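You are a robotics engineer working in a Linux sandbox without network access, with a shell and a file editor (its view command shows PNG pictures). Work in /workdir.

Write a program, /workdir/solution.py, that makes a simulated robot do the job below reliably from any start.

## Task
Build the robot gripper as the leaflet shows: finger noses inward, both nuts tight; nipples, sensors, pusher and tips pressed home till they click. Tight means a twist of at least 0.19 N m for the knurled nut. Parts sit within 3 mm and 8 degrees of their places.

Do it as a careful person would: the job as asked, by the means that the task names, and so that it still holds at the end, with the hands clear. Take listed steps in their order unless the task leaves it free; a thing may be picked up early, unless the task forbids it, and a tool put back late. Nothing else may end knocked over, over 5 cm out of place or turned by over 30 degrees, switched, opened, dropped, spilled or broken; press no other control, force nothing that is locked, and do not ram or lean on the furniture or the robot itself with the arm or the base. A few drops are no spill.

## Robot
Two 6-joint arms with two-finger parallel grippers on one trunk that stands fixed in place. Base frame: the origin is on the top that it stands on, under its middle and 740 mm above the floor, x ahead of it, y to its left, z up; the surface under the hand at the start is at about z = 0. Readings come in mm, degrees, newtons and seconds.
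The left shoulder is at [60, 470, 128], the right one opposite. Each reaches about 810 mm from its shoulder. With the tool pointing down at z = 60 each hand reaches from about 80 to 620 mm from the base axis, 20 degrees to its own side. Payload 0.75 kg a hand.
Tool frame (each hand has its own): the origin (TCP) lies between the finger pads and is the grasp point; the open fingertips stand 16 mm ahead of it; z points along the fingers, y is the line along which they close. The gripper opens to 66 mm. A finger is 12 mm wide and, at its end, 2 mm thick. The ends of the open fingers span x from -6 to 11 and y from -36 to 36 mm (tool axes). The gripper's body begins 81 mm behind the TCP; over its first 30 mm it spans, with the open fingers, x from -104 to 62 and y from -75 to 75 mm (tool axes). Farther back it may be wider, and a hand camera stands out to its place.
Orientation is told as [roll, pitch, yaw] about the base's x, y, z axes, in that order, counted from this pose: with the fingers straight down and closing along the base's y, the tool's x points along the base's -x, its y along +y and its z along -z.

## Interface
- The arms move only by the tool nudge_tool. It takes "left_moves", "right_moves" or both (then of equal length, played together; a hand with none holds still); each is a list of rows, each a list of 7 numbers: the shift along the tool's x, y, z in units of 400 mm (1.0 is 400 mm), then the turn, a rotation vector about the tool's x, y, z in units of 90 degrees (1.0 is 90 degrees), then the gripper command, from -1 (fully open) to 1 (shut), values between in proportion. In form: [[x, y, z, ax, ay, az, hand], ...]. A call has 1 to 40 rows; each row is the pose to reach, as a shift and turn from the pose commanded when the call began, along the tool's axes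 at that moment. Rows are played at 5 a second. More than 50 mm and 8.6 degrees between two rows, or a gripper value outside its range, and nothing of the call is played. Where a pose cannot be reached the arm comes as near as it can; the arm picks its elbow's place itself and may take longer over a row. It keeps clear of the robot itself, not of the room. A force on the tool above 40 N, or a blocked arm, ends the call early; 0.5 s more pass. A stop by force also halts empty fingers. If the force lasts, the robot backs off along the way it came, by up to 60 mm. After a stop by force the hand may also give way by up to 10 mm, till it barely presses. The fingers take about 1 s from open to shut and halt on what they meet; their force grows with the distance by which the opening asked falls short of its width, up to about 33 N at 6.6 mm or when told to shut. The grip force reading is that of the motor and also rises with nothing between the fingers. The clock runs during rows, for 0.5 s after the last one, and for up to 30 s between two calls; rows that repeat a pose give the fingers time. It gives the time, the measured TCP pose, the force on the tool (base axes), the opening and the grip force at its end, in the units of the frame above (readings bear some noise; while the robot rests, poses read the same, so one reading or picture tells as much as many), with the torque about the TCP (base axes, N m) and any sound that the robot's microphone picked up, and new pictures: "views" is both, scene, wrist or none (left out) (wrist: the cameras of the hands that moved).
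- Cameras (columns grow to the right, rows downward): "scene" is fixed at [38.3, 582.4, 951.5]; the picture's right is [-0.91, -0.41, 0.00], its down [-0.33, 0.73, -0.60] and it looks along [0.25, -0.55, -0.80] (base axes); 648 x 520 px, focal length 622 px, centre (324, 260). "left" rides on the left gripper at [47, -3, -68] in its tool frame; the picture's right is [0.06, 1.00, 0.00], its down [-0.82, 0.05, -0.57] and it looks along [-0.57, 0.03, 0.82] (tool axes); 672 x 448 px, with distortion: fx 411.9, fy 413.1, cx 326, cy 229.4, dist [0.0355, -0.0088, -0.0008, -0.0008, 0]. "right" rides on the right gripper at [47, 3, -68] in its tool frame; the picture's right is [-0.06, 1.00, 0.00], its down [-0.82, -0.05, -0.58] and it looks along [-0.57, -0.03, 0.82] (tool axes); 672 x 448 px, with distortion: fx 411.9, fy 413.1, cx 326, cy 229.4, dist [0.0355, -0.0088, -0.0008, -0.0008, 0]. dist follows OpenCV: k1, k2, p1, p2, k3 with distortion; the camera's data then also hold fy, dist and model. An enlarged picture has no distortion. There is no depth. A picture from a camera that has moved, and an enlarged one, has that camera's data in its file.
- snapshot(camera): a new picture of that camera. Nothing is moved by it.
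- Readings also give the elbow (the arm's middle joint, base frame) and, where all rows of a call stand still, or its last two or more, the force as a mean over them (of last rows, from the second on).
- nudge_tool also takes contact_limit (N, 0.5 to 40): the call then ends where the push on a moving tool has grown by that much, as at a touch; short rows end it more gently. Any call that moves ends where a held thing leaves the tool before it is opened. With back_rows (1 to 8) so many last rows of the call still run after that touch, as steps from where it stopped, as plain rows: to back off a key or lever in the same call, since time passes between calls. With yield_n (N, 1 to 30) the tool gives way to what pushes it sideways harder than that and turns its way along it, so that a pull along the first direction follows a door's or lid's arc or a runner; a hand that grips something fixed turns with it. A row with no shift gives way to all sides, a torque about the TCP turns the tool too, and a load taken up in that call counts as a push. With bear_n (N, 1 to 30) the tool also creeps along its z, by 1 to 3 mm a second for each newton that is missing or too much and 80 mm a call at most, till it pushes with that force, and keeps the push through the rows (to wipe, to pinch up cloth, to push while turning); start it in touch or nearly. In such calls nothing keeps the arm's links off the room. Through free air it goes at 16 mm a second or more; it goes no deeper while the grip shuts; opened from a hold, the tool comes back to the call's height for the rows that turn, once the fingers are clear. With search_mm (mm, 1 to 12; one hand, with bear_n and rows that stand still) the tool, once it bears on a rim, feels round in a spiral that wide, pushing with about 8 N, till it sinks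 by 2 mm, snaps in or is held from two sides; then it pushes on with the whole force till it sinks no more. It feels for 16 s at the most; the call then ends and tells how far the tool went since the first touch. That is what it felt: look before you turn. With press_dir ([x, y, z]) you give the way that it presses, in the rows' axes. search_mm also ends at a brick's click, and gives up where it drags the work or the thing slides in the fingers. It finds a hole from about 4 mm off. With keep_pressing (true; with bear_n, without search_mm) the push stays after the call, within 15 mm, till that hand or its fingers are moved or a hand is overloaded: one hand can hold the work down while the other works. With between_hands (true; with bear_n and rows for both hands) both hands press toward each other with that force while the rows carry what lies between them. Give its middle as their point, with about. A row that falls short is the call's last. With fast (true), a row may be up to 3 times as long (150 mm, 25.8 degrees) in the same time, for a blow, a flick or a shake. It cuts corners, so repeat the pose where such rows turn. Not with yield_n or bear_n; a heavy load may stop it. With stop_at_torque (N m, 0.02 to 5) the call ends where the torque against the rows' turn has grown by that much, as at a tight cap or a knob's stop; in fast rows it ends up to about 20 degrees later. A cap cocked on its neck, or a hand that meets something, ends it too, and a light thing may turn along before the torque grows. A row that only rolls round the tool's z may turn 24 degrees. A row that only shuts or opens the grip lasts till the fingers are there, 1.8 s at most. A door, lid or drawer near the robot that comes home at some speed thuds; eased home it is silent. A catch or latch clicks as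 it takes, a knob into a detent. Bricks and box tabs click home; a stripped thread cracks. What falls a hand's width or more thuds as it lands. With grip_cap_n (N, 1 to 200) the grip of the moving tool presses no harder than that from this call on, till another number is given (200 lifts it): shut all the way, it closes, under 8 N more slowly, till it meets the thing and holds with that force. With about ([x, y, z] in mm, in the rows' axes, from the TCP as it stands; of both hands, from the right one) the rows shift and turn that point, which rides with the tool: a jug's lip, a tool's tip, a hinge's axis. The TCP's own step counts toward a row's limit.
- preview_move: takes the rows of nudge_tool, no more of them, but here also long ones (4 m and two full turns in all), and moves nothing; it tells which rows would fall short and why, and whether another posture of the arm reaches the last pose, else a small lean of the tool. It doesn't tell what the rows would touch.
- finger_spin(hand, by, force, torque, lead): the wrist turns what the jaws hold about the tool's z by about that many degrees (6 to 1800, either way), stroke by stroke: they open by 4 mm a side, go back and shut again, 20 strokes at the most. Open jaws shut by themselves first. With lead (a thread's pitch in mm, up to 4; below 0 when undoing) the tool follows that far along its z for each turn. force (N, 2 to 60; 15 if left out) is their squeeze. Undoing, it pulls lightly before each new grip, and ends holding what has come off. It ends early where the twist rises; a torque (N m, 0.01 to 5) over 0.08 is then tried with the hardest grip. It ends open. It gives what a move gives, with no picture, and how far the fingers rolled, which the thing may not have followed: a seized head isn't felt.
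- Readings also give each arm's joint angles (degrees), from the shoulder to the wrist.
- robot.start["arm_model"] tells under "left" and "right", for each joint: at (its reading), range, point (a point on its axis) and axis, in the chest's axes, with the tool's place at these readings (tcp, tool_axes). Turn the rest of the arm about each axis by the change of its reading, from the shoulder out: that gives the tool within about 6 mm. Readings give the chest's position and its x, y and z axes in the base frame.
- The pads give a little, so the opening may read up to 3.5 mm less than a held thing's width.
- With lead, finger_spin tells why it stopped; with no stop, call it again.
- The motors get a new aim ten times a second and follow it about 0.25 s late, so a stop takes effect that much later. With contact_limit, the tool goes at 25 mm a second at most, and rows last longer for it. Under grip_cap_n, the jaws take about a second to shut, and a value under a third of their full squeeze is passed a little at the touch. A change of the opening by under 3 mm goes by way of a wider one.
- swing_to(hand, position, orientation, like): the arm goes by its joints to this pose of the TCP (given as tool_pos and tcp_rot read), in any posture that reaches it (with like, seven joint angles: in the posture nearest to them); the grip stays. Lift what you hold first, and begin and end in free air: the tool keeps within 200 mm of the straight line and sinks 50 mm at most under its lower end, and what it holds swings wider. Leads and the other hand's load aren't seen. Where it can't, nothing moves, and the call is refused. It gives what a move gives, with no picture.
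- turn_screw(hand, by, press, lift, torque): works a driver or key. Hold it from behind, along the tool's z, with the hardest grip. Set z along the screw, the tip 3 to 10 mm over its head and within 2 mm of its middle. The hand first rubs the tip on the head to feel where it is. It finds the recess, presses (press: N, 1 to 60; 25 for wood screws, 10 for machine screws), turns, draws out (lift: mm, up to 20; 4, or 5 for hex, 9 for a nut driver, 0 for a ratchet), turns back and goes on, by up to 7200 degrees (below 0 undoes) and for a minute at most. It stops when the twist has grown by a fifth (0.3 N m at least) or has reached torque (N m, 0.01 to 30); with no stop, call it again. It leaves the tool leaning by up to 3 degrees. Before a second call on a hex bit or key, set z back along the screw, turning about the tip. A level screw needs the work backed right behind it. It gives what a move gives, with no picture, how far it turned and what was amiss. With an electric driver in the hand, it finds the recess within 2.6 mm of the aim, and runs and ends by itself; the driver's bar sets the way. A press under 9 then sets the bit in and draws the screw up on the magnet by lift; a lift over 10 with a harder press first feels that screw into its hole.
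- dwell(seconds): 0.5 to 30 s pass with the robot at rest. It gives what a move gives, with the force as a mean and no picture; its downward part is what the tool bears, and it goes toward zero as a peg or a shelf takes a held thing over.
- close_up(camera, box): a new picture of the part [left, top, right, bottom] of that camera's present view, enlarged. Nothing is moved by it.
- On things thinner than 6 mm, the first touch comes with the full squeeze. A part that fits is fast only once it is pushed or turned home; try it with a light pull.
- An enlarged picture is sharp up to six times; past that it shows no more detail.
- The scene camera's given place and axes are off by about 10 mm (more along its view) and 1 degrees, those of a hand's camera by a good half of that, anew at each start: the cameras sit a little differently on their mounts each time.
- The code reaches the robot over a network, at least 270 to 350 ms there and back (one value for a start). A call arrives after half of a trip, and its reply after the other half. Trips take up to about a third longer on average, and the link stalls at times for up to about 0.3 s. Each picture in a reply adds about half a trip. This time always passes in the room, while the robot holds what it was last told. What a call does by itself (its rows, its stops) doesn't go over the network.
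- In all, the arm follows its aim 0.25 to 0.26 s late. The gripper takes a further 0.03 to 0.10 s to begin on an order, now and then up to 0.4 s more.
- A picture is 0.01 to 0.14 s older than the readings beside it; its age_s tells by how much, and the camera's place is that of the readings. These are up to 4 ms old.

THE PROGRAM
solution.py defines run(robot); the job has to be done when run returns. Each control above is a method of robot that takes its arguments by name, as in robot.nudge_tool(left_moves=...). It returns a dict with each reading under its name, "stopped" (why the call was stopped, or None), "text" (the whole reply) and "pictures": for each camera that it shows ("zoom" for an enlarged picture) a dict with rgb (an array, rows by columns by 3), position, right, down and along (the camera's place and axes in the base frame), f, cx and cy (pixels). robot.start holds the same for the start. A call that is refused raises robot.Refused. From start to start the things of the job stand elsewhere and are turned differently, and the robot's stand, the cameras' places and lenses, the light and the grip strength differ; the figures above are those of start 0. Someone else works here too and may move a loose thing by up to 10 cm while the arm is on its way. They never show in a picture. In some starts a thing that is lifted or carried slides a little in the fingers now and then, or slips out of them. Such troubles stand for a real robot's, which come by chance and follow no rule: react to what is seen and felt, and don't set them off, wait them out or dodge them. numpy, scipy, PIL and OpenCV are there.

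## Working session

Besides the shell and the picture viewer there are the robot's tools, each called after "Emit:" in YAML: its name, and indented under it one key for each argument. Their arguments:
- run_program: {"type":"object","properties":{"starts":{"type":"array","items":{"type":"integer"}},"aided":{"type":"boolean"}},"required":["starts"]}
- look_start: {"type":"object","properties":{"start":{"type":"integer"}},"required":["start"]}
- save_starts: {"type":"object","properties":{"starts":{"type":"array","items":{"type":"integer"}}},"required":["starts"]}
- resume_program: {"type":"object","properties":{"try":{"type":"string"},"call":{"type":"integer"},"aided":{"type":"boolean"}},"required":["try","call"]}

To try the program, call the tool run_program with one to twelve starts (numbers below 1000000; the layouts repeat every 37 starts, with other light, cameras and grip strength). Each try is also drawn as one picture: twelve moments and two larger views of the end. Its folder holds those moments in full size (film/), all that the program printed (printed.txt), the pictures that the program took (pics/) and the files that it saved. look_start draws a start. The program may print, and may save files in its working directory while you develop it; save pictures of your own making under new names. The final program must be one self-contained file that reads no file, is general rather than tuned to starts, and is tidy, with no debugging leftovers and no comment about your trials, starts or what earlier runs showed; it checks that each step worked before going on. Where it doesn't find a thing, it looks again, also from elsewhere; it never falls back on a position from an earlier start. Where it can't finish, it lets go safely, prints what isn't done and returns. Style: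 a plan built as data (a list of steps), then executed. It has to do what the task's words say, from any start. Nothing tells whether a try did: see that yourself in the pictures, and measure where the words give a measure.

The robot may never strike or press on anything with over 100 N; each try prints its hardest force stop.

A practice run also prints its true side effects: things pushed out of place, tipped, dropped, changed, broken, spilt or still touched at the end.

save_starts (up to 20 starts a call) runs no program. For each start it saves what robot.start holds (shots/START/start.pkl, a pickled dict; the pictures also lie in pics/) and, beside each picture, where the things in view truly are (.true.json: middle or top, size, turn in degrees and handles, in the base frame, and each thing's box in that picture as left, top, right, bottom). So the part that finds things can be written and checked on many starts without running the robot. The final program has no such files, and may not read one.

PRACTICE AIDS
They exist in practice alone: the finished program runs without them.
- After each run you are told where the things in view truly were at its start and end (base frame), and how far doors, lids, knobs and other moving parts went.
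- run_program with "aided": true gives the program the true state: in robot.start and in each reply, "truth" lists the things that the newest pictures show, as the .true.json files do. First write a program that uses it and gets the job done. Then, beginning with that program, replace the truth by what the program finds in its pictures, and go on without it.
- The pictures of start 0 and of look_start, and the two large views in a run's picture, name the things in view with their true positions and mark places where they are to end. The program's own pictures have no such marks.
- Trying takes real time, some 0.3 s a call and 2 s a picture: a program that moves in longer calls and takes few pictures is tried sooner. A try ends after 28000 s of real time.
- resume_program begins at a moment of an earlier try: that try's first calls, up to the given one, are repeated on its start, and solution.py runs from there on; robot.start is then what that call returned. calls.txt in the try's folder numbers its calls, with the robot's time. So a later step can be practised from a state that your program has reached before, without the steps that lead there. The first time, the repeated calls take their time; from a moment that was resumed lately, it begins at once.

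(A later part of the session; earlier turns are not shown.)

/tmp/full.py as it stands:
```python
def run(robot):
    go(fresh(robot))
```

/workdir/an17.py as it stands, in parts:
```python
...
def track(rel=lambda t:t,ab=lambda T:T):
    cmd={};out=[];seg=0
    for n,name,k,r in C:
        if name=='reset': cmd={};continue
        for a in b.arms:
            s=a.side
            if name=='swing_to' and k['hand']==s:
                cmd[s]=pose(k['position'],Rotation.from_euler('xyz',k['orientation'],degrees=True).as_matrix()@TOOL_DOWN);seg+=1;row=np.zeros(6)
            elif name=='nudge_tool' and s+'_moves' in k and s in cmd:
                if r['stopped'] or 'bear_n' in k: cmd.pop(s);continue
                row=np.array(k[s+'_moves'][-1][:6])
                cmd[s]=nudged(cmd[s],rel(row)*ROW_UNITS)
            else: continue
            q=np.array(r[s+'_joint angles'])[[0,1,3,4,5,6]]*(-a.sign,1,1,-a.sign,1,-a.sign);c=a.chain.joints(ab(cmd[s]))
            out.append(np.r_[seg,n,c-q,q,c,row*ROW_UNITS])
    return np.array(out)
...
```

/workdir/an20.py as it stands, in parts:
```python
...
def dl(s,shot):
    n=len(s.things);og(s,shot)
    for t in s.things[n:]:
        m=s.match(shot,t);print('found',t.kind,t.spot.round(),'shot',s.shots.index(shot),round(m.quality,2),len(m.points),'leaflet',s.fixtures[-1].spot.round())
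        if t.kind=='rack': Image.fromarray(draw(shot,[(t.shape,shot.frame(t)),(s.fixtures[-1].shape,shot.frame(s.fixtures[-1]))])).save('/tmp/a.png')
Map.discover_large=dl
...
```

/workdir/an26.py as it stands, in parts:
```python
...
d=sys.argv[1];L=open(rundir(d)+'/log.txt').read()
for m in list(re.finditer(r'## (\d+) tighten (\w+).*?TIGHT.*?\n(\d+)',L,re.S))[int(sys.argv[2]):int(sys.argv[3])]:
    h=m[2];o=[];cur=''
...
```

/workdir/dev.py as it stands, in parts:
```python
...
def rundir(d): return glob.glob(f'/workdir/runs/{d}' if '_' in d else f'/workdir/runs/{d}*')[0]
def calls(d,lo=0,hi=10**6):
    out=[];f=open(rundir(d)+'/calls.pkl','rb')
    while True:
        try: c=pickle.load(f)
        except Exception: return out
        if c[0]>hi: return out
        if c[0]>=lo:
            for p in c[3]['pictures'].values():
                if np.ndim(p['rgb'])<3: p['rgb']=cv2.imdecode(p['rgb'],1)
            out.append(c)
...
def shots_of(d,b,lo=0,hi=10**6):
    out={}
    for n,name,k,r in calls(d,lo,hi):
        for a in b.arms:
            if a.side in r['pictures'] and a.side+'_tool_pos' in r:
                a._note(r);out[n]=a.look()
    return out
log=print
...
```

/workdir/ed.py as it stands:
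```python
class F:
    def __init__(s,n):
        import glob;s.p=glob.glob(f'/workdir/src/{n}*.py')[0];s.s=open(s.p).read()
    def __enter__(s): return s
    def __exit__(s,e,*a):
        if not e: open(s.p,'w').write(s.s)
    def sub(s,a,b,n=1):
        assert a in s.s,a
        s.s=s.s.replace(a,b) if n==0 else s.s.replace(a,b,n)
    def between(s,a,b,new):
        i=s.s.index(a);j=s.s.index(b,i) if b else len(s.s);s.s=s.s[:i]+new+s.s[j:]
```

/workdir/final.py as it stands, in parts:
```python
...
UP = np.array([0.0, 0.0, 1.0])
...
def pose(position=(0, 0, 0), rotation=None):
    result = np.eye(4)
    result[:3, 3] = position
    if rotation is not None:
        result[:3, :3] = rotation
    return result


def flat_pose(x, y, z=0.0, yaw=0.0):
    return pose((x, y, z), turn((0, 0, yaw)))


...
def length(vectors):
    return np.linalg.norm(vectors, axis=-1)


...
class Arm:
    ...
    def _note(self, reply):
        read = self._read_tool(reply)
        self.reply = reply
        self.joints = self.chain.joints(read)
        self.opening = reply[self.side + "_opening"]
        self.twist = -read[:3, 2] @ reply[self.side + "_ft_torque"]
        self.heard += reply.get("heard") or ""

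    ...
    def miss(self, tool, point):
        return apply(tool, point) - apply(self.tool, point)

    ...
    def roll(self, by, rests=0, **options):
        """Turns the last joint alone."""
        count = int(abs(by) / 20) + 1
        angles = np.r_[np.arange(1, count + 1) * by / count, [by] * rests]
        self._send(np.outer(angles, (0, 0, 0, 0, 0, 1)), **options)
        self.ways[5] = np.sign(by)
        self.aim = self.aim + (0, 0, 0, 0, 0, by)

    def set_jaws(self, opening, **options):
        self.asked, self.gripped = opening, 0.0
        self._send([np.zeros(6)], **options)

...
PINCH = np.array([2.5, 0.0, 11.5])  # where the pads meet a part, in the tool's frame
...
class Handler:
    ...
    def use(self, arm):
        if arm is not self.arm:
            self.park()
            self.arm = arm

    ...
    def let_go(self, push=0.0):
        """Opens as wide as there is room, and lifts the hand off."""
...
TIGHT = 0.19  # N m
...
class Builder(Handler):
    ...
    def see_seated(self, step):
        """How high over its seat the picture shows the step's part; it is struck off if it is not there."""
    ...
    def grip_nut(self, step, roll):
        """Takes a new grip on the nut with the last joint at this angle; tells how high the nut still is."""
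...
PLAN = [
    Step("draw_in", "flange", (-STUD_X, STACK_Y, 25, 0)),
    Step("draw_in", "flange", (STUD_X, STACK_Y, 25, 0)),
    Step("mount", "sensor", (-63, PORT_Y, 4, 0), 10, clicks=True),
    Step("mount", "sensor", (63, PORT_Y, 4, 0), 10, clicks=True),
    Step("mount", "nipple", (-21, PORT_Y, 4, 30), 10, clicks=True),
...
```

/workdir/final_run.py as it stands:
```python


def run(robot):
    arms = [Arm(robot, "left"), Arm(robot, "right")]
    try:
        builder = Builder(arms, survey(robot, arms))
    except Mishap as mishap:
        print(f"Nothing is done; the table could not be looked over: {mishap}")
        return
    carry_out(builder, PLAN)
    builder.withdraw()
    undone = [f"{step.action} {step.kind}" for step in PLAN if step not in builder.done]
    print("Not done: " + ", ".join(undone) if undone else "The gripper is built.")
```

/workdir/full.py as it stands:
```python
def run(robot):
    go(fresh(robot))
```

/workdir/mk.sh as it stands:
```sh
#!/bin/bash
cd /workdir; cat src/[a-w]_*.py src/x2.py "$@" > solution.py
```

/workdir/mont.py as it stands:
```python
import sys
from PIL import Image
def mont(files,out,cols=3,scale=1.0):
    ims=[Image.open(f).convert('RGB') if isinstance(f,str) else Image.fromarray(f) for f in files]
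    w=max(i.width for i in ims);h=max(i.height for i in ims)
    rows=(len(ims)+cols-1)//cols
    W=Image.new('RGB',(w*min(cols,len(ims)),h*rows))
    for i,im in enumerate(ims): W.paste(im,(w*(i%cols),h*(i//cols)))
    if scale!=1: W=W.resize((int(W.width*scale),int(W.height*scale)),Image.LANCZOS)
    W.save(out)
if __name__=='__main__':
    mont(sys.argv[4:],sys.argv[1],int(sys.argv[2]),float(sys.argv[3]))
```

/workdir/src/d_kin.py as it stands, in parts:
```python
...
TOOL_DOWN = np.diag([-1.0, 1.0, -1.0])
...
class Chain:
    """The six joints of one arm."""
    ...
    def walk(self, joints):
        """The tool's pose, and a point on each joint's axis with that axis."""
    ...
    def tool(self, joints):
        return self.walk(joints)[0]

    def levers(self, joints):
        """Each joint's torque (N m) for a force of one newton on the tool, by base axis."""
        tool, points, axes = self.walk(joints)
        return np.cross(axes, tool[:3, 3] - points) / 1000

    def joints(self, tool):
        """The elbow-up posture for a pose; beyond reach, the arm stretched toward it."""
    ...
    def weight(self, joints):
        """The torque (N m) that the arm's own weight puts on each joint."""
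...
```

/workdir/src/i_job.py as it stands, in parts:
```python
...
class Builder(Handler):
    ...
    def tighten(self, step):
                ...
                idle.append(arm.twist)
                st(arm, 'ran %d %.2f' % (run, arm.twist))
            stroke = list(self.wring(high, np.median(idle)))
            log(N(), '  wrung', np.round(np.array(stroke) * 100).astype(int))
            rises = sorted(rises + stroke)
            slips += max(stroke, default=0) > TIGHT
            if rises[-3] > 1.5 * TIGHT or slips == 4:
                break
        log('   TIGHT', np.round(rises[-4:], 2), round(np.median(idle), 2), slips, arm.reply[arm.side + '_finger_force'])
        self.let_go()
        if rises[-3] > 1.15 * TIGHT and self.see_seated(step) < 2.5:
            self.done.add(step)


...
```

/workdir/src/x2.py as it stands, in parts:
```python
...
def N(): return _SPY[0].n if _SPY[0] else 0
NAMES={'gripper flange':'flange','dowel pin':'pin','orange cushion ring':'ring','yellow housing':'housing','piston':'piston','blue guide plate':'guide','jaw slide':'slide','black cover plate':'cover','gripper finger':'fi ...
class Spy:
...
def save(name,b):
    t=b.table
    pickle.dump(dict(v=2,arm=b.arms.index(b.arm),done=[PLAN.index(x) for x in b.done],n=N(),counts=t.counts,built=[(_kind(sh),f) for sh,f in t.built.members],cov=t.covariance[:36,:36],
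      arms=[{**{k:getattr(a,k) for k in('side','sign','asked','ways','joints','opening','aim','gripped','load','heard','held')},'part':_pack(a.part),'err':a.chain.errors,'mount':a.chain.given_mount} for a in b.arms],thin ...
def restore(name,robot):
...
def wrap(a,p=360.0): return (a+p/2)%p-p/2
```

```bash
cd /workdir && awk '/STEP 17 /,/STEP 20 /' runs/053_start25/log.txt | grep -v "TRUTH odd" | cut -c1-130 | grep  "stack\|wrung\|TIGHT\|STEP\|ran " | awk '/STEP 18/{s=1} /STEP 19/{s=0} !s' | grep -v "wrung \[\]" | tail -60; grep -h TIGHT runs/053_*/log.txt
```

```text
=== STEP 17 tighten nut try 1 call 551 t 1068.6
556 stack 0.68 0.6 1318 [ 0.67 0.14 0.16 0.53 -0.1 0.56]
561 l ran 279 0.09 pos [326.7 147.9 91.4] F [-0.8, -1.1, 6.4] open 24.5
563 stack 0.68 0.58 1225 [ 0.61 -0.68 0.32 0.57 0.02 0.6 ]
565 l ran 279 0.06 pos [327.7 149.6 89.2] F [0.3, -2.3, 0.6] open 24.5
567 stack 0.62 0.52 1203 [ 0.34 -1.51 0.25 0.34 -0.01 0.49]
572 l ran 279 0.09 pos [324.2 154.5 88.9] F [-0.5, -2.7, 7.6] open 24.8
574 stack 0.43 0.42 1214 [ 0.94 -4.15 0.37 -0.45 -0.04 0.91]
582 l ran 278 0.07 pos [323.7 158.1 89.6] F [-2.2, 0.2, 4.2] open 25.2
584 stack 0.62 0.54 1202 [ 0.89 -0.36 0.53 0.51 0.15 1.46]
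586 l ran 279 0.12 pos [325.3 159.1 88.1] F [-0.8, -1.5, 2.1] open 24.5
588 stack 0.67 0.57 1184 [ 0.49 -0.76 0.28 0.57 0.15 0.61]
593 l ran 160 0.14 pos [328. 157.6 89.4] F [2.2, -3.4, 0.0] open 24.5
601 wrung [ 0 3 4 2 0 -2 -2 0]
603 stack 0.65 0.51 1224 [ 0.42 -0.94 0.16 0.5 -0.03 0.65]
605 l ran 34 0.14 pos [328.8 163.1 87.2] F [2.6, -2.0, -1.0] open 24.8
621 wrung [ 4 2 6 1 3 0 5 -1 2 2 5 1 -2 3 1 2]
623 stack 0.64 0.52 1183 [ 0.69 -1.74 0.22 0.45 0.09 0.74]
648 wrung [ 3 5 -8 5 0 3 1 5 3 1 2 0 2 3 3 6 11 14 17 18 21]
650 stack 0.6 0.46 1134 [ 0.54 -1.85 0.01 0.36 0.03 0.53]
661 wrung [20 18 15 0 14 17 27]
663 stack 0.67 0.54 1166 [-0.01 -0.04 0.19 0.52 0.05 -0.12]
668 wrung [19 18 16 10]
670 stack 0.65 0.52 1151 [ 0.59 -0.12 0.5 0.39 -0.22 0.22]
675 wrung [24 20 13 10]
677 stack 0.7 0.61 1142 [-0.62 0.46 0.23 0.53 0.21 -0.24]
691 wrung [23 19 15 6 0 11 22 25 21 19]
TIGHT [0.23 0.24 0.25 0.27] 0.1 4 28.1
694 stack 0.67 0.62 847 [-0.49 -0. -0.33 0.49 0.35 -0.26]
=== STEP 19 tighten nut try 1 call 734 t 1415.7
739 stack 0.66 0.58 1342 [-0.12 -1.03 -0.54 0.3 0.28 0.27]
744 l ran 279 0.11 pos [175. 150.1 91. ] F [-3.2, 1.4, 3.3] open 25.2
746 stack 0.63 0.54 1371 [ 0.43 -1.99 -0.34 0.14 0.2 -0.57]
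751 l ran 279 0.13 pos [172.6 154.2 90.1] F [-4.3, 1.1, 8.1] open 24.8
753 stack 0.62 0.51 1356 [ 0.51 -2.36 -0.52 0.25 0.04 -1.13]
758 l ran 279 0.11 pos [172.4 155.9 88.1] F [-0.4, -1.0, 8.9] open 24.5
760 stack 0.64 0.55 1302 [ 0.43 -0.73 -0.67 0.3 -0.18 -0.64]
765 l ran 278 0.11 pos [172.3 158.3 88.1] F [-1.2, -2.5, 3.8] open 24.5
767 stack 0.64 0.55 1327 [ 0.58 -1.85 -0.41 0.32 0.09 -0.94]
769 l ran 280 0.18 pos [170.5 161.2 86.3] F [-4.8, 4.4, 1.4] open 24.8
771 stack 0.65 0.59 1304 [ 0.57 -1.56 -0.42 0.3 -0.27 -1.02]
776 l ran 279 0.09 pos [171.3 162. 88.8] F [-0.4, -4.1, 6.6] open 24.8
778 stack 0.66 0.61 1320 [ 0.02 -0.4 -0.4 0.35 0.05 -0.47]
783 l ran 114 0.13 pos [174.4 161.5 86.8] F [1.7, -4.1, -0.1] open 24.5
794 wrung [ 0 4 1 0 -1 1 2 4 2 -1 0]
796 stack 0.64 0.57 1306 [ 0.84 -1.96 -0.25 0.33 0.16 -0.96]
823 wrung [ 4 3 3 6 5 4 2 -1 3 4 0 4 5 -1 3 10 8 17 17 26 19 12 14]
825 stack 0.57 0.54 1251 [ 0.53 -3.18 -0.64 -0.29 0.12 -1.44]
842 wrung [27 27 27 19 9 13 5 8 21 27 25 26 18]
844 stack 0.64 0.57 1285 [ 0.21 0.6 -0.4 0.35 -0.08 0.06]
854 wrung [ 9 25 23 21 15 15 10 8 8]
856 stack 0.66 0.58 1215 [ 0.08 0.14 -0.12 0.31 0.33 -0.39]
868 wrung [ 5 22 12 11 6 3 16 30]
TIGHT [0.27 0.27 0.27 0.3 ] 0.11 4 27.4
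871 stack 0.68 0.67 1329 [ 0.11 0.64 -0.27 0.25 0.45 -0.45]
=== STEP 20 mount finger try 1 call 871 t 1672.2
TIGHT [0.29 0.3 0.3 0.35] 0.13 3 33.3
TIGHT [0.3 0.3 0.31 0.33] 0.12 4 33.5
TIGHT [0.23 0.24 0.25 0.27] 0.1 4 28.1
TIGHT [0.27 0.27 0.27 0.3 ] 0.11 4 27.4
TIGHT [0.3 0.31 0.32 0.33] 0.12 2 33.2
TIGHT [0.28 0.29 0.33 0.35] 0.12 2 32.7
TIGHT [0.24 0.25 0.26 0.27] 0.09 4 27.0
TIGHT [0.22 0.23 0.23 0.25] 0.11 4 27.4
TIGHT [0.21 0.22 0.23 0.25] 0.13 4 25.5
TIGHT [0.21 0.21 0.23 0.27] 0.13 4 25.1
TIGHT [0.21 0.21 0.24 0.26] 0.1 4 24.5
TIGHT [0.24 0.25 0.26 0.29] 0.1 4 24.9
TIGHT [0.26 0.29 0.3 0.32] 0.13 2 33.3
TIGHT [0.25 0.27 0.27 0.28] 0.12 4 33.3
TIGHT [0.26 0.26 0.28 0.31] 0.11 4 33.1
TIGHT [0.27 0.29 0.31 0.32] 0.12 2 33.0
TIGHT [0.24 0.25 0.27 0.28] 0.13 4 23.8
TIGHT [0.24 0.24 0.27 0.27] 0.13 4 23.7
TIGHT [0.25 0.26 0.26 0.3 ] 0.1 4 24.0
TIGHT [0.24 0.24 0.25 0.29] 0.1 4 23.8
```

```bash
cd /workdir && cat > nutang.py <<'E'
from dev import *
import re
import matplotlib;matplotlib.use('Agg');import matplotlib.pyplot as plt
ds=sys.argv[1:];fig,ax=plt.subplots(4,5,figsize=(19,12));ax=iter(ax.ravel())
for d in ds:
    L=open(rundir(d)+'/log.txt').read()
    S=[(int(m[1]),int(m[2])) for m in re.finditer(r'=== STEP (\d+) .*? call (\d+)',L)]
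    for k in (17,19):
        lo=min(c for s,c in S if s==k);hi=min([c for s,c in S if s>k]+[10**5])
        side=re.search(r'## (\d+) tighten (\w+)',L[L.index('=== STEP %d '%k):])[2]
        C=calls(d,lo,hi);ang=None;P=[];E=[];j0=None;last=0
        for n,name,kw,r in C:
            if side+'_tool_pos' not in r: continue
            j=r[side+'_joint angles'][-1]*(-1 if side=='left' else 1)
            if r.get('truth') and r['pictures']:
                T=r['truth'];fl=[t for t in T if t['name']=='gripper flange']
                if fl: F=flat_pose(*fl[0]['centre'][:2],0,fl[0]['yaw'])
                cv=[t for t in T if t['name']=='black cover plate']
                nu=[t for t in T if t['name']=='knurled nut' and length(np.array(t['centre'][:2])-r[side+'_tool_pos'][:2])<45]
                if nu and cv:
                    if ang is None: c0=cv[0]['yaw']
                    a=-(nu[0]['yaw']-wrap(cv[0]['yaw']-c0,180));ang=a if ang is None else last+wrap(a-last);E.append(ang);last=ang
                j0=None
            if r[side+'_opening']<28 and ang is not None:
                if j0 is None: j0=j;continue
                last=ang+j-j0;P.append((last,r[side+'_ft_torque'][2],len(E)));ff=r[side+'_finger_force']
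        P=np.array(P);a=next(ax);a.scatter(P[:,0]-E[-1],P[:,1],c=P[:,2]%10,cmap='tab10',s=12,vmin=0,vmax=9);a.set_xlim(-120,60);a.set_ylim(0,0.5);a.grid();a.set_title(f'{d} {k} F{ff} {np.round(np.array(E[-6:])-E[-1])}',fontsize=9)
plt.tight_layout();plt.savefig('/tmp/a.png',dpi=90)
E
python3 nutang.py 053_start{24,25,37,39,41,44,46,49,51}
```

```text
Traceback (most recent call last):
  File "/workdir/nutang.py", line 3, in <module>
    import matplotlib;matplotlib.use('Agg');import matplotlib.pyplot as plt
    ^^^^^^^^^^^^^^^^^
ModuleNotFoundError: No module named 'matplotlib'
```

View /tmp/a.png

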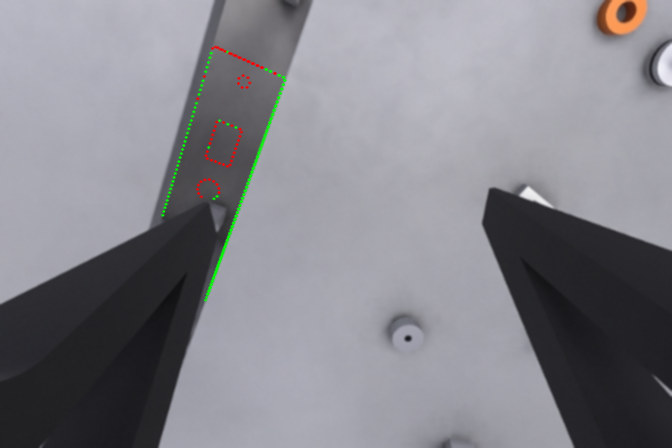

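```bash
cd /workdir && python3 - <<'E'
s=open('nutang.py').read()
s=s.replace("import matplotlib;matplotlib.use('Agg');import matplotlib.pyplot as plt\n","").replace(";fig,ax=plt.subplots(4,5,figsize=(19,12));ax=iter(ax.ravel())",";ims=[];CO=[(255,0,0),(0,150,0),(0,0,255),(200,0,200),(0,170,200),(0,0,0)]")
i=s.index("        P=np.array(P)")
s=s[:i]+'''        im=np.full((250,360,3),255,np.uint8);X=lambda a,t:(int((a+120)*2),int(249-t*480))
        for a in range(-120,60,20): cv2.line(im,X(a,0),X(a,.5),(0,0,0) if a in(0,-120) else (220,220,220))
        for t in np.arange(0,.51,.1): cv2.line(im,X(-120,t),X(60,t),(220,220,220) if t else (0,0,0))
        for a,t,c in P: cv2.circle(im,X(a-E[-1],t),2,CO[c%6],-1)
        cv2.putText(im,f'{d[9:]} F{ff} {np.round(np.array(E[-7:])-E[-1]).astype(int)}',(3,20),0,.4,(0,0,0));ims.append(im)
ims+=[ims[0]*0]*(-len(ims)%4)
Image.fromarray(np.vstack([np.hstack(ims[i:i+4]) for i in range(0,len(ims),4)])).save('/tmp/a.png')
'''
open('nutang.py','w').write(s)
E
python3 nutang.py 053_start{24,25,37,39,41,44,46,49,51}
```

```text
Traceback (most recent call last):
  File "/workdir/nutang.py", line 30, in <module>
    cv2.putText(im,f'{d[9:]} F{ff} {np.round(np.array(E[-7:])-E[-1]).astype(int)}',(3,20),0,.4,(0,0,0));ims.append(im)
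                               ^^
NameError: name 'ff' is not defined. Did you mean: 'f'?
```

View /tmp/a.png

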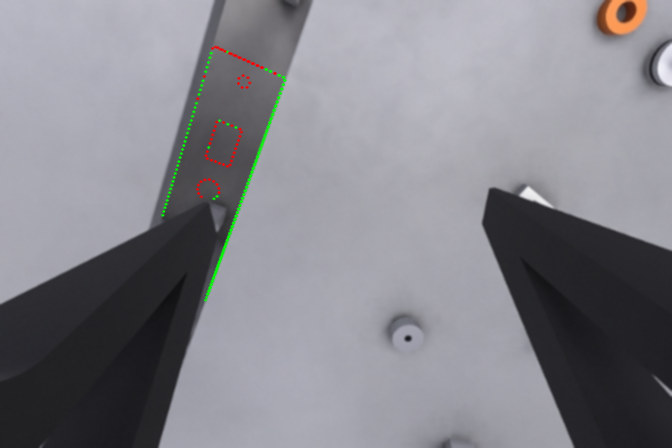

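```bash
cd /workdir && cat > q.py <<'E'
from dev import *
import re
for s in (24,25,37,39,41,44,46,49,51):
    d=f'053_start{s}';L=open(rundir(d)+'/log.txt').read()
    S=[(int(m[1]),int(m[2])) for m in re.finditer(r'=== STEP (\d+) .*? call (\d+)',L)]
    lo=min(c for s,c in S if s==17);C=[c for c in calls(d,lo,lo+30) if c[3]['pictures']]
    print(d,[c for s,c in S if s in(17,19)],[sum(t['name']=='knurled nut' for t in c[3]['truth']) for c in C],[len(c[3]['truth']) for c in C],re.findall(r'TIGHT.* (\S+)\n',L))
E
python3 q.py
```

```text
053_start24 [528, 648] [0, 0, 0, 0, 0] [16, 16, 16, 16, 16] ['33.3', '33.5']
053_start25 [551, 734] [0, 0, 0, 0, 0] [16, 16, 16, 16, 16] ['28.1', '27.4']
053_start37 [455, 567] [0, 2, 2, 2, 2] [16, 16, 16, 16, 16] ['33.2', '32.7']
053_start39 [462, 620] [0, 0, 0, 0, 0, 0, 0] [16, 16, 16, 16, 16, 16, 16] ['27.0', '27.4']
053_start41 [549, 734, 932, 998] [2, 2, 2, 2, 2] [16, 16, 16, 16, 16] ['25.5', '25.1', '24.5', '24.9']
053_start44 [444, 516] [0, 0, 0, 0, 0, 0, 0] [16, 16, 16, 16, 16, 16, 16] ['33.3', '33.3']
053_start46 [392, 586] [0, 0, 0, 0, 0] [16, 16, 16, 16, 16] ['33.1', '33.0']
053_start49 [403, 533] [0, 0, 0, 0, 0] [16, 16, 16, 16, 16] ['23.8', '23.7']
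053_start51 [545, 698] [0, 0, 0, 0, 0, 0] [16, 16, 16, 16, 16, 16] ['24.0', '23.8']
```

```bash
cd /workdir && sed -i 's/E\[-7:\]/E[-8:]/; s/^        im=np.full/        if not P: continue\n        print(d,k,np.round(np.array(E)-E[-1]).astype(int))\n        im=np.full/; s/for k in (17,19):/for k in ((17,19) if d>"051" else (15,17)):/' nutang.py && python3 nutang.py 053_start{37,41} 050_start{20,21,22,26,54,45,50} 046_start{1,11,14,15,16,18,6,7}
```

```text
053_start37 17 [-2205 -1925 -1645 -1369 -1097  -820  -540  -262     0]
053_start37 19 [-2197 -1915 -1640 -1363 -1083  -804  -527  -250    -6     0]
053_start41 17 [-2188 -2188 -1905 -1633 -1355 -1076  -795  -523  -253    -9    -6    -4    -4    -1    -1     0]
053_start41 19 [-2187 -2187 -1918 -1648 -1377 -1106  -838  -569  -306   -24    -8    -7    -7    -5    -5    -4    -4    -4    -3    -3    -3    -2    -2    -2    -1     0     0]
050_start54 15 [-2199 -2199 -1920 -1640 -1364 -1087  -807  -530  -264     0]
050_start54 17 [-2194 -1917 -1637 -1357 -1082  -804  -527  -253    -8    -1     0]
050_start50 15 [-2212 -2212 -1930 -1651 -1374 -1095  -815  -537  -261   -10     0]
050_start50 17 [-2194 -1917 -1639 -1361 -1079  -806  -532  -263    -9    -2    -1     0]
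046_start14 15 [-2190 -2190 -1917 -1640 -1360 -1079  -807  -537  -271    -9    -4    -3     0]
046_start14 17 [-2209 -2209 -1922 -1650 -1374 -1095  -810  -539  -271   -10    -4    -3    -1     0]
046_start18 17 [-2190 -2190 -1909 -1630 -1356 -1080  -803  -522  -250    -4    -2    -1     0]
046_start6 15 [-2236 -2236 -1958 -1681 -1403 -1123  -846  -569  -289   -45   -13    -6    -2     0]
046_start6 17 [-2182 -2182 -1902 -1621 -1346 -1069  -790  -509  -236    -6    -1     0]
046_start7 17 [-2236 -1959 -1682 -1402 -1123  -849  -572  -294   -16    -4    -3    -3    -1     0]
```

View /tmp/a.png

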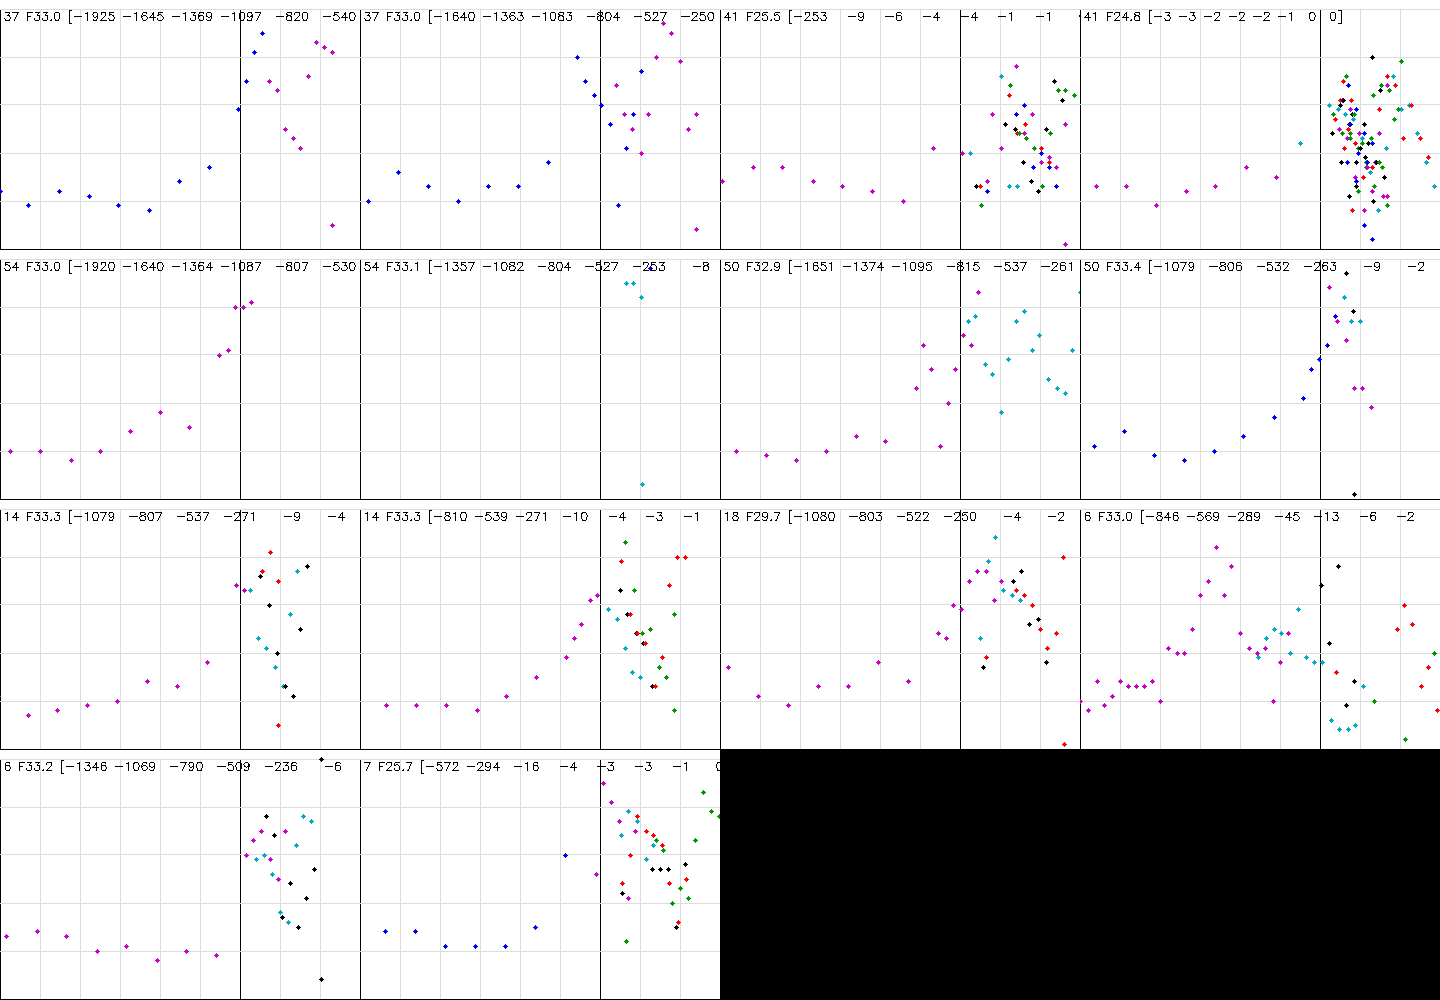

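```bash
cd /workdir && grep "=== STEP" runs/053_start41/log.txt | tail -8; cat > t.py <<'E'
def run(robot):
    b=restore('/workdir/runs/053_start41/s932.pkl',robot);step=PLAN[19];arm=b.arm
    def read(tag):
        T=[]
        for _ in range(6):
            arm._note(arm.robot.dwell(seconds=0.5));T.append(arm.twist)
        log(tag,round(arm.joints[5],2),round(np.mean(T),3),round(np.std(T),3),arm.opening)
        return np.mean(T)
    arm.set_jaws(40)
    for d in (4,4,-4,-4): arm.roll(d,2);read('free %d'%d)
    for k in range(3):
        b.grip_nut(step,-100+k*10);read('gripped')
        for i in range(22):
            arm.roll(1.5,2)
            if read('up')>0.31: break
        for i in range(7): arm.roll(-0.7,2);read('down')
    b.let_go()
E
./mk.sh t.py
```

```text
=== STEP 19 tighten nut try 2 call 932 t 1766.5
=== STEP 19 tighten nut try 3 call 998 t 1871.7
=== STEP 20 mount finger try 1 call 1048 t 1951.7
=== STEP 21 mount finger try 1 call 1067 t 1991.7
=== STEP 22 mount tip try 1 call 1094 t 2053.5
=== STEP 22 mount tip try 2 call 1110 t 2086.9
=== STEP 23 mount tip try 1 call 1132 t 2137.8
=== STEP 23 mount tip try 2 call 1148 t 2171.0
```

Emit:
resume_program:
  try: "053_start41"
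  call: 932
  aided: true

```text
start 41: the program ran to its end; ended at 2708 s after 680 calls; force stops 0; side effects: none; picture: runs/054_start41/film.png
truly, at the start (base frame, mm): gripper flange middle [384.0, 128.0, 37.0], turned -70.0 degrees; orange cushion ring middle [184.0, -318.0, 5.0], turned -7.0 degrees; piston middle [338.0, -252.0, 24.0], turned 27.0 degrees; blue guide plate middle [281.0, 443.0, 7.0], turned -13.0 degrees; jaw slide middle [289.0, -371.0, 18.0], turned -41.0 degrees; jaw slide middle [85.0, 36.0, 18.0], turned 131.0 degrees; black cover plate middle [497.0, 420.0, 5.0], turned -132.0 degrees; gripper finger middle [147.0, -50.0, 24.0], turned -124.0 degrees; gripper finger middle [153.0, 86.0, 24.0], turned 150.0 degrees; brass hose nipple middle [497.0, -352.0, 17.0], turned -176.0 degrees; brass hose nipple middle [200.0, -18.0, 17.0], turned 166.0 degrees; green sensor middle [227.0, 45.0, 18.0], turned 54.0 degrees; green sensor middle [326.0, -180.0, 18.0], turned 106.0 degrees; knurled nut middle [389.0, -180.0, 9.0], turned 19.0 degrees; knurled nut middle [407.0, -83.0, 9.0], turned -165.0 degrees; white pusher middle [176.0, -177.0, 8.0], turned 85.0 degrees
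truly, at the end (base frame, mm): gripper flange middle [371.0, 142.0, 37.0], turned -71.0 degrees; yellow housing middle [391.0, 150.0, 26.0], turned -71.0 degrees; piston middle [392.0, 150.0, 48.0], turned 76.0 degrees; blue guide plate middle [391.0, 150.0, 45.0], turned -71.0 degrees; jaw slide middle [402.0, 119.0, 60.0], turned -71.0 degrees; jaw slide middle [380.0, 180.0, 60.0], turned 109.0 degrees; black cover plate middle [391.0, 150.0, 56.0], turned 109.0 degrees; gripper finger middle [147.0, -50.0, 24.0], turned -124.0 degrees; gripper finger middle [153.0, 86.0, 24.0], turned 150.0 degrees; knurled nut middle [416.0, 79.0, 70.0], turned 36.0 degrees; knurled nut middle [367.0, 219.0, 70.0], turned -149.0 degrees; white pusher middle [392.0, 150.0, 72.0], turned 106.0 degrees; red finger tip middle [497.0, -230.0, 10.0], turned -11.0 degrees; red finger tip middle [488.0, -276.0, 10.0], turned -124.0 degrees; leaflet middle [601.0, 46.0, 133.0], turned -90.0 degrees; pin holder middle [290.0, -95.0, 8.0], turned -90.0 degrees
```

```bash
cd /workdir && grep "^free\|^up\|^down\|^gripped" runs/054_start41/log.txt | tr '\n' ';' | sed 's/gripped/\ngripped/g'
```

```text
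free 4 -95.76 0.08 0.011 39.6;free 4 -92.14 0.073 0.018 39.6;free -4 -95.53 -0.071 0.015 39.6;free -4 -99.38 -0.097 0.023 39.6;
gripped -100.35 0.124 0.009 24.6;up -99.29 0.216 0.024 24.6;up -97.34 0.195 0.015 24.6;up -96.01 0.204 0.028 24.6;up -94.62 0.201 0.027 24.8;up -93.02 0.221 0.023 24.8;up -91.48 0.165 0.018 25.1;up -90.17 0.213 0.022 25.1;up -88.63 0.17 0.016 25.1;up -86.97 0.186 0.028 25.1;up -85.43 0.164 0.034 25.1;up -83.9 0.145 0.019 25.1;up -82.63 0.117 0.023 25.1;up -81.11 0.129 0.02 24.8;up -79.38 0.111 0.015 24.6;up -77.88 0.094 0.017 24.6;up -76.21 0.021 0.02 24.6;up -74.96 0.075 0.022 24.4;up -73.19 0.152 0.011 24.4;up -72.07 0.202 0.021 24.4;up -70.44 0.188 0.021 24.4;up -69.17 0.212 0.022 24.4;up -67.49 0.215 0.02 24.6;down -67.7 0.024 0.018 24.6;down -67.96 -0.039 0.018 24.4;down -68.96 -0.038 0.03 24.4;down -69.75 -0.078 0.025 24.4;down -70.52 -0.095 0.021 24.4;down -70.72 -0.139 0.016 24.4;down -71.57 -0.156 0.013 24.4;
gripped -89.0 0.042 0.018 25.1;up -87.72 0.163 0.015 25.1;up -86.66 0.198 0.016 25.1;up -84.75 0.126 0.03 25.1;up -83.44 0.153 0.017 25.1;up -81.71 0.108 0.019 25.1;up -80.36 0.093 0.009 24.8;up -78.55 0.06 0.023 24.8;up -77.25 0.086 0.013 24.6;up -75.52 0.052 0.026 24.6;up -74.16 0.062 0.023 24.6;up -72.92 0.112 0.024 24.6;up -71.28 0.179 0.027 24.6;up -70.01 0.229 0.015 24.6;up -68.3 0.205 0.024 24.6;up -66.82 0.245 0.02 24.6;up -65.19 0.232 0.009 24.6;up -64.15 0.26 0.016 24.6;up -62.83 0.25 0.022 24.6;up -60.93 0.213 0.019 24.8;up -59.58 0.254 0.021 24.8;up -58.13 0.235 0.012 25.1;up -56.37 0.195 0.016 25.1;down -56.41 0.045 0.03 25.1;down -56.91 -0.105 0.016 25.1;down -57.66 -0.099 0.016 25.1;down -58.13 -0.137 0.024 25.1;down -58.9 -0.065 0.017 24.8;down -59.65 -0.096 0.016 24.8;down -60.46 -0.068 0.02 24.8;
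gripped -79.53 -0.107 0.017 25.1;up -78.97 0.139 0.03 25.1;up -77.8 0.141 0.024 24.8;up -75.64 0.075 0.017 24.8;up -74.34 0.072 0.027 24.6;up -73.05 0.06 0.013 24.6;up -71.52 0.038 0.014 24.6;up -69.97 0.142 0.021 24.6;up -68.7 0.178 0.021 24.6;up -67.36 0.238 0.021 24.6;up -65.63 0.2 0.013 24.6;up -64.31 0.246 0.016 24.6;up -62.82 0.249 0.02 24.6;up -61.41 0.252 0.019 24.6;up -59.69 0.233 0.022 24.8;up -58.32 0.251 0.014 24.8;up -57.01 0.259 0.018 24.8;up -55.17 0.243 0.019 25.1;up -53.78 0.231 0.022 25.1;up -52.04 0.135 0.03 25.1;up -50.67 0.203 0.034 25.1;up -49.37 0.218 0.02 25.1;up -47.8 0.183 0.014 25.1;down -47.76 0.056 0.021 25.1;down -48.3 -0.127 0.015 25.1;down -48.78 -0.118 0.009 25.1;down -49.33 -0.108 0.027 25.1;down -50.29 -0.148 0.018 25.1;down -50.93 -0.109 0.028 25.1;down -51.4 -0.131 0.013 25.1;
```

```bash
cd /workdir && cat > q.py <<'E'
from dev import *
C=calls('054_start41');o=[]
for n,name,k,r in C[290:345]: o.append(('\n' if name!='dwell' else '')+str(r['left_ft_torque'][2]))
print(' '.join(o));print([r['text'] for n,name,k,r in C[290:300] if name!='dwell'][0][:900])
E
python3 q.py; cat > t.py <<'E'
def run(robot):
    b=restore('/workdir/runs/053_start41/s932.pkl',robot);step=PLAN[19];arm=b.arm
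    def ang():
        T=_SPY[0].truth;return [t['yaw'] for t in T if t['name']=='knurled nut' and length(np.array(t['centre'][:2])-arm.tool[:2,3])<45],[t['yaw'] for t in T if t['name']=='gripper flange']
    for d,n in ((4,8),(4,8),(8,4),(8,4),(8,4),(12,3),(12,3),(12,3),(19,2),(19,2),(19,2)):
        b.grip_nut(step,-100);log('ANG',ang());s=arm.tool;T=[]
        for i in range(n):
            arm.roll(d,2);T.append(arm.twist)
            if length(arm.miss(s,PINCH*UP)[:2])>3.5: break
        log('STROKE',d,np.round(T,2),arm.miss(s,PINCH*UP).round(1),arm.opening)
    b.let_go();log('ANG',ang())
E
./mk.sh t.py
```

```text
0.17 0.15 0.11 0.11 0.1 0.09 0.1 
0.14 0.09 0.1 0.11 0.09 0.09 0.08 
0.14 0.11 0.05 0.05 0.06 0.05 0.04 
0.18 0.11 0.08 0.07 0.1 0.09 0.08 
0.15 0.08 0.03 0.09 0.04 0.03 0.03 
0.16 0.06 0.11 0.04 0.07 0.05 0.05 
0.17 0.14 0.11 0.14 0.1 0.12 0.07 
0.24 0.19 0.17 0.22 0.18 0.13
clock: 2170.6
left_tool_pos: [419.1, 78.4, 86.0]
left_tcp_rot: [-0.4, 0.3, 34.6]
left_wrist_force: [-5.0, 3.5, -0.2]
left_mean force: [-3.43, 3.99, -0.18]
left_ft_torque: [-0.03, -0.15, 0.17]
left_opening: 25.1
left_finger_force: 24.6
left_joint angles: [47.4, 38.4, 0.0, 59.4, 0.4, 81.9, 81.8]
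left_elbow: [218.0, 299.0, 326.0]
right_tool_pos: [254.9, -474.4, 234.8]
right_tcp_rot: [-1.2, 2.1, 4.4]
right_wrist_force: [-0.4, 0.3, -0.5]
right_mean force: [0.12, 0.17, -0.16]
right_ft_torque: [-0.03, -0.02, 0.01]
right_opening: 41.4
right_finger_force: 0.0
right_joint angles: [0.1, -29.8, 0.0, 116.7, -1.4, 95.2, -4.5]
right_elbow: [-37.1, -470.1, 418.0]
left joints allow a turn about the tool's z of: [250.0, -90.0]
chest position: [0.2, -0.1, 128.1]
chest axes: [[1.0, 0.0, 0.0], [0.0, 1.0, 0.0], [0.0, 0.0, 1.0]]
```

Emit:
resume_program:
  try: "053_start41"
  call: 932
  aided: true

```text
start 41: the program ran to its end; ended at 1945 s after 113 calls; force stops 0; side effects: none; picture: runs/055_start41/film.png
truly, at the start (base frame, mm): gripper flange middle [384.0, 128.0, 37.0], turned -70.0 degrees; orange cushion ring middle [184.0, -318.0, 5.0], turned -7.0 degrees; piston middle [338.0, -252.0, 24.0], turned 27.0 degrees; blue guide plate middle [281.0, 443.0, 7.0], turned -13.0 degrees; jaw slide middle [289.0, -371.0, 18.0], turned -41.0 degrees; jaw slide middle [85.0, 36.0, 18.0], turned 131.0 degrees; black cover plate middle [497.0, 420.0, 5.0], turned -132.0 degrees; gripper finger middle [147.0, -50.0, 24.0], turned -124.0 degrees; gripper finger middle [153.0, 86.0, 24.0], turned 150.0 degrees; brass hose nipple middle [497.0, -352.0, 17.0], turned -176.0 degrees; brass hose nipple middle [200.0, -18.0, 17.0], turned 166.0 degrees; green sensor middle [227.0, 45.0, 18.0], turned 54.0 degrees; green sensor middle [326.0, -180.0, 18.0], turned 106.0 degrees; knurled nut middle [389.0, -180.0, 9.0], turned 19.0 degrees; knurled nut middle [407.0, -83.0, 9.0], turned -165.0 degrees; white pusher middle [176.0, -177.0, 8.0],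 turned 85.0 degrees
truly, at the end (base frame, mm): gripper flange middle [370.0, 141.0, 37.0], turned -72.0 degrees; yellow housing middle [390.0, 149.0, 26.0], turned -72.0 degrees; piston middle [391.0, 149.0, 48.0], turned 75.0 degrees; blue guide plate middle [390.0, 149.0, 45.0], turned -72.0 degrees; jaw slide middle [400.0, 118.0, 60.0], turned -72.0 degrees; jaw slide middle [380.0, 180.0, 60.0], turned 108.0 degrees; black cover plate middle [391.0, 149.0, 56.0], turned 108.0 degrees; gripper finger middle [147.0, -50.0, 24.0], turned -124.0 degrees; gripper finger middle [153.0, 86.0, 24.0], turned 150.0 degrees; knurled nut middle [414.0, 78.0, 70.0], turned 37.0 degrees; knurled nut middle [367.0, 218.0, 70.0], turned -150.0 degrees; white pusher middle [391.0, 149.0, 72.0], turned 105.0 degrees; red finger tip middle [497.0, -230.0, 10.0], turned -11.0 degrees; red finger tip middle [488.0, -276.0, 10.0], turned -124.0 degrees; leaflet middle [601.0, 46.0, 133.0], turned -90.0 degrees; pin holder middle [290.0, -95.0, 8.0], turned -90.0 degrees
```

```bash
cd /workdir; grep "^ANG\|^STROKE\|HEARD" runs/055_start41/log.txt
```

```text
ANG ([43.0], [-70.0])
STROKE 4 [0.31 0.29 0.23 0.18 0.13 0.14 0.27 0.38] [-2.1 0.3 0.5] 24.6
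ANG ([42.0], [-70.0])
STROKE 4 [0.32 0.29 0.24 0.24 0.2 0.15 0.28 0.37] [-1.2 0.6 0.1] 24.6
ANG ([41.0], [-71.0])
STROKE 8 [0.29 0.22 0.14 0.39] [-2.5 0.5 0.3] 24.6
ANG ([40.0], [-71.0])
STROKE 8 [0.31 0.23 0.11 0.3 ] [-0.4 1.2 0.4] 24.6
ANG ([40.0], [-71.0])
STROKE 8 [0.26 0.23 0.1 0.34] [-0.7 0. 0.6] 24.6
ANG ([39.0], [-71.0])
STROKE 12 [0.28 0.16 0.31] [-1.2 0.8 -0.2] 24.6
ANG ([39.0], [-71.0])
STROKE 12 [0.32 0.19] [-5.3 -1.2 0.2] 24.6
ANG ([39.0], [-71.0])
STROKE 12 [0.31 0.22] [-3.8 -1.4 -0.1] 24.8
ANG ([39.0], [-71.0])
STROKE 19 [0.18 0.41] [-3.8 -0.1 -0.2] 24.6
ANG ([38.0], [-71.0])
STROKE 19 [0.29 0.38] [-4.2 0.3 -0.2] 24.6
ANG ([37.0], [-71.0])
STROKE 19 [0.22 0.38] [-0.5 1.1 -1.3] 24.6
ANG ([37.0], [-72.0])
```

```bash
cd /workdir && cat > q.py <<'E'
from dev import *
for d in ('053_start41','053_start51','053_start37','053_start23'):
    C=calls(d,0,600);rows=[]
    for side,sg in(('left',1),('right',-1)):
        ch=Chain((60,470*sg,128));last=None
        for n,name,k,r in C:
            if side+'_tool_pos' not in r: continue
            T=pose(r[side+'_tool_pos'],Rotation.from_euler('xyz',r[side+'_tcp_rot'],degrees=True).as_matrix()@TOOL_DOWN);q=ch.joints(T)
            if last is not None and T[2,3]>50 and r[side+'_finger_force']<3:
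                _,p,a=ch.walk(q);tau=ch.levers(q)@r[side+'_wrist_force']+a@r[side+'_ft_torque']
                rows.append((q-last,tau,ch.weight(q)))
            last=q
    R=np.array(rows);o=[]
    for j in (1,2,4,5):
        m=abs(R[:,0,j])>2;f=-np.sign(R[m,0,j])*R[m,1,j];w=abs(R[m,2,j])
        o.append(f'J{j+1} n{m.sum()} wmax {w.max():.1f} '+str(np.linalg.lstsq(np.c_[np.ones(m.sum()),w,-np.sign(R[m,0,j])*R[m,2,j]],f,rcond=1e-3)[0][:2].round(3)))
    print(d,' | '.join(o))
E
python3 q.py
```

```text
053_start41 J2 n128 wmax 8.8 [-0.4   0.12] | J3 n142 wmax 3.9 [-4.14  1.74] | J5 n140 wmax 0.3 [-0.75  1.32] | J6 n78 wmax 0.0 [0.07 0.  ]
053_start51 J2 n114 wmax 8.6 [-0.38  0.12] | J3 n137 wmax 3.9 [-4.17  1.7 ] | J5 n136 wmax 0.3 [-0.51  0.82] | J6 n78 wmax 0.0 [0.08 0.  ]
053_start37 J2 n100 wmax 8.5 [-0.34  0.12] | J3 n143 wmax 4.0 [-2.04  1.07] | J5 n135 wmax 0.3 [-0.19 -3.96] | J6 n82 wmax 0.0 [0.08 0.  ]
053_start23 J2 n183 wmax 8.1 [-0.5   0.06] | J3 n188 wmax 3.9 [0.31 0.57] | J5 n170 wmax 0.2 [-0.05 -1.03] | J6 n163 wmax 0.0 [0.07 0.  ]
```

```bash
cd /workdir && cat > q.py <<'E'
from ed import F
with F('i_') as f:
    f.sub('''    def grip_nut(self, step, roll):
        """Takes a new grip on the nut with the last joint at this angle; tells how high the nut still is."""
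        arm = self.arm
        arm.set_jaws(40)
        arm.roll(roll - arm.joints[5], views="wrist")
        height = self.see_seated(step)
''','''    def grip_nut(self, step):
        """Takes a new grip on the nut; tells how high the nut still is."""
        arm, height = self.arm, self.see_seated(step)
''')
    f.sub('''        idle, rises, slips = [0.1], [0.0] * 3, 0
''','''        frictions, idle, rises, slips = [], [0.1], [0.0] * 3, 0
''')
    f.sub('''            height = self.grip_nut(step, low)
''','''            arm.set_jaws(40)
            arm.roll(low - arm.joints[5], views="wrist")
            frictions.append(abs(arm.twist))
            height = self.grip_nut(step)
''')
    f.sub('or slips == 4:','or slips == 5:')
    f.sub('''        self.let_go()
        if rises[-3] > 1.15 * TIGHT and self.see_seated(step) < 2.5:
''','''        twist = rises[-3] + np.median(idle) - np.median(frictions)
        print(f"tighten nut: twist of {twist:.2f} N m")
        self.let_go()
        if twist > 1.2 * TIGHT and self.see_seated(step) < 2.5:
''')
E
python3 q.py; ./mk.sh full.py && python3 fin.py
```

```text
lines 2191 unused []
undefined set()
long []
```

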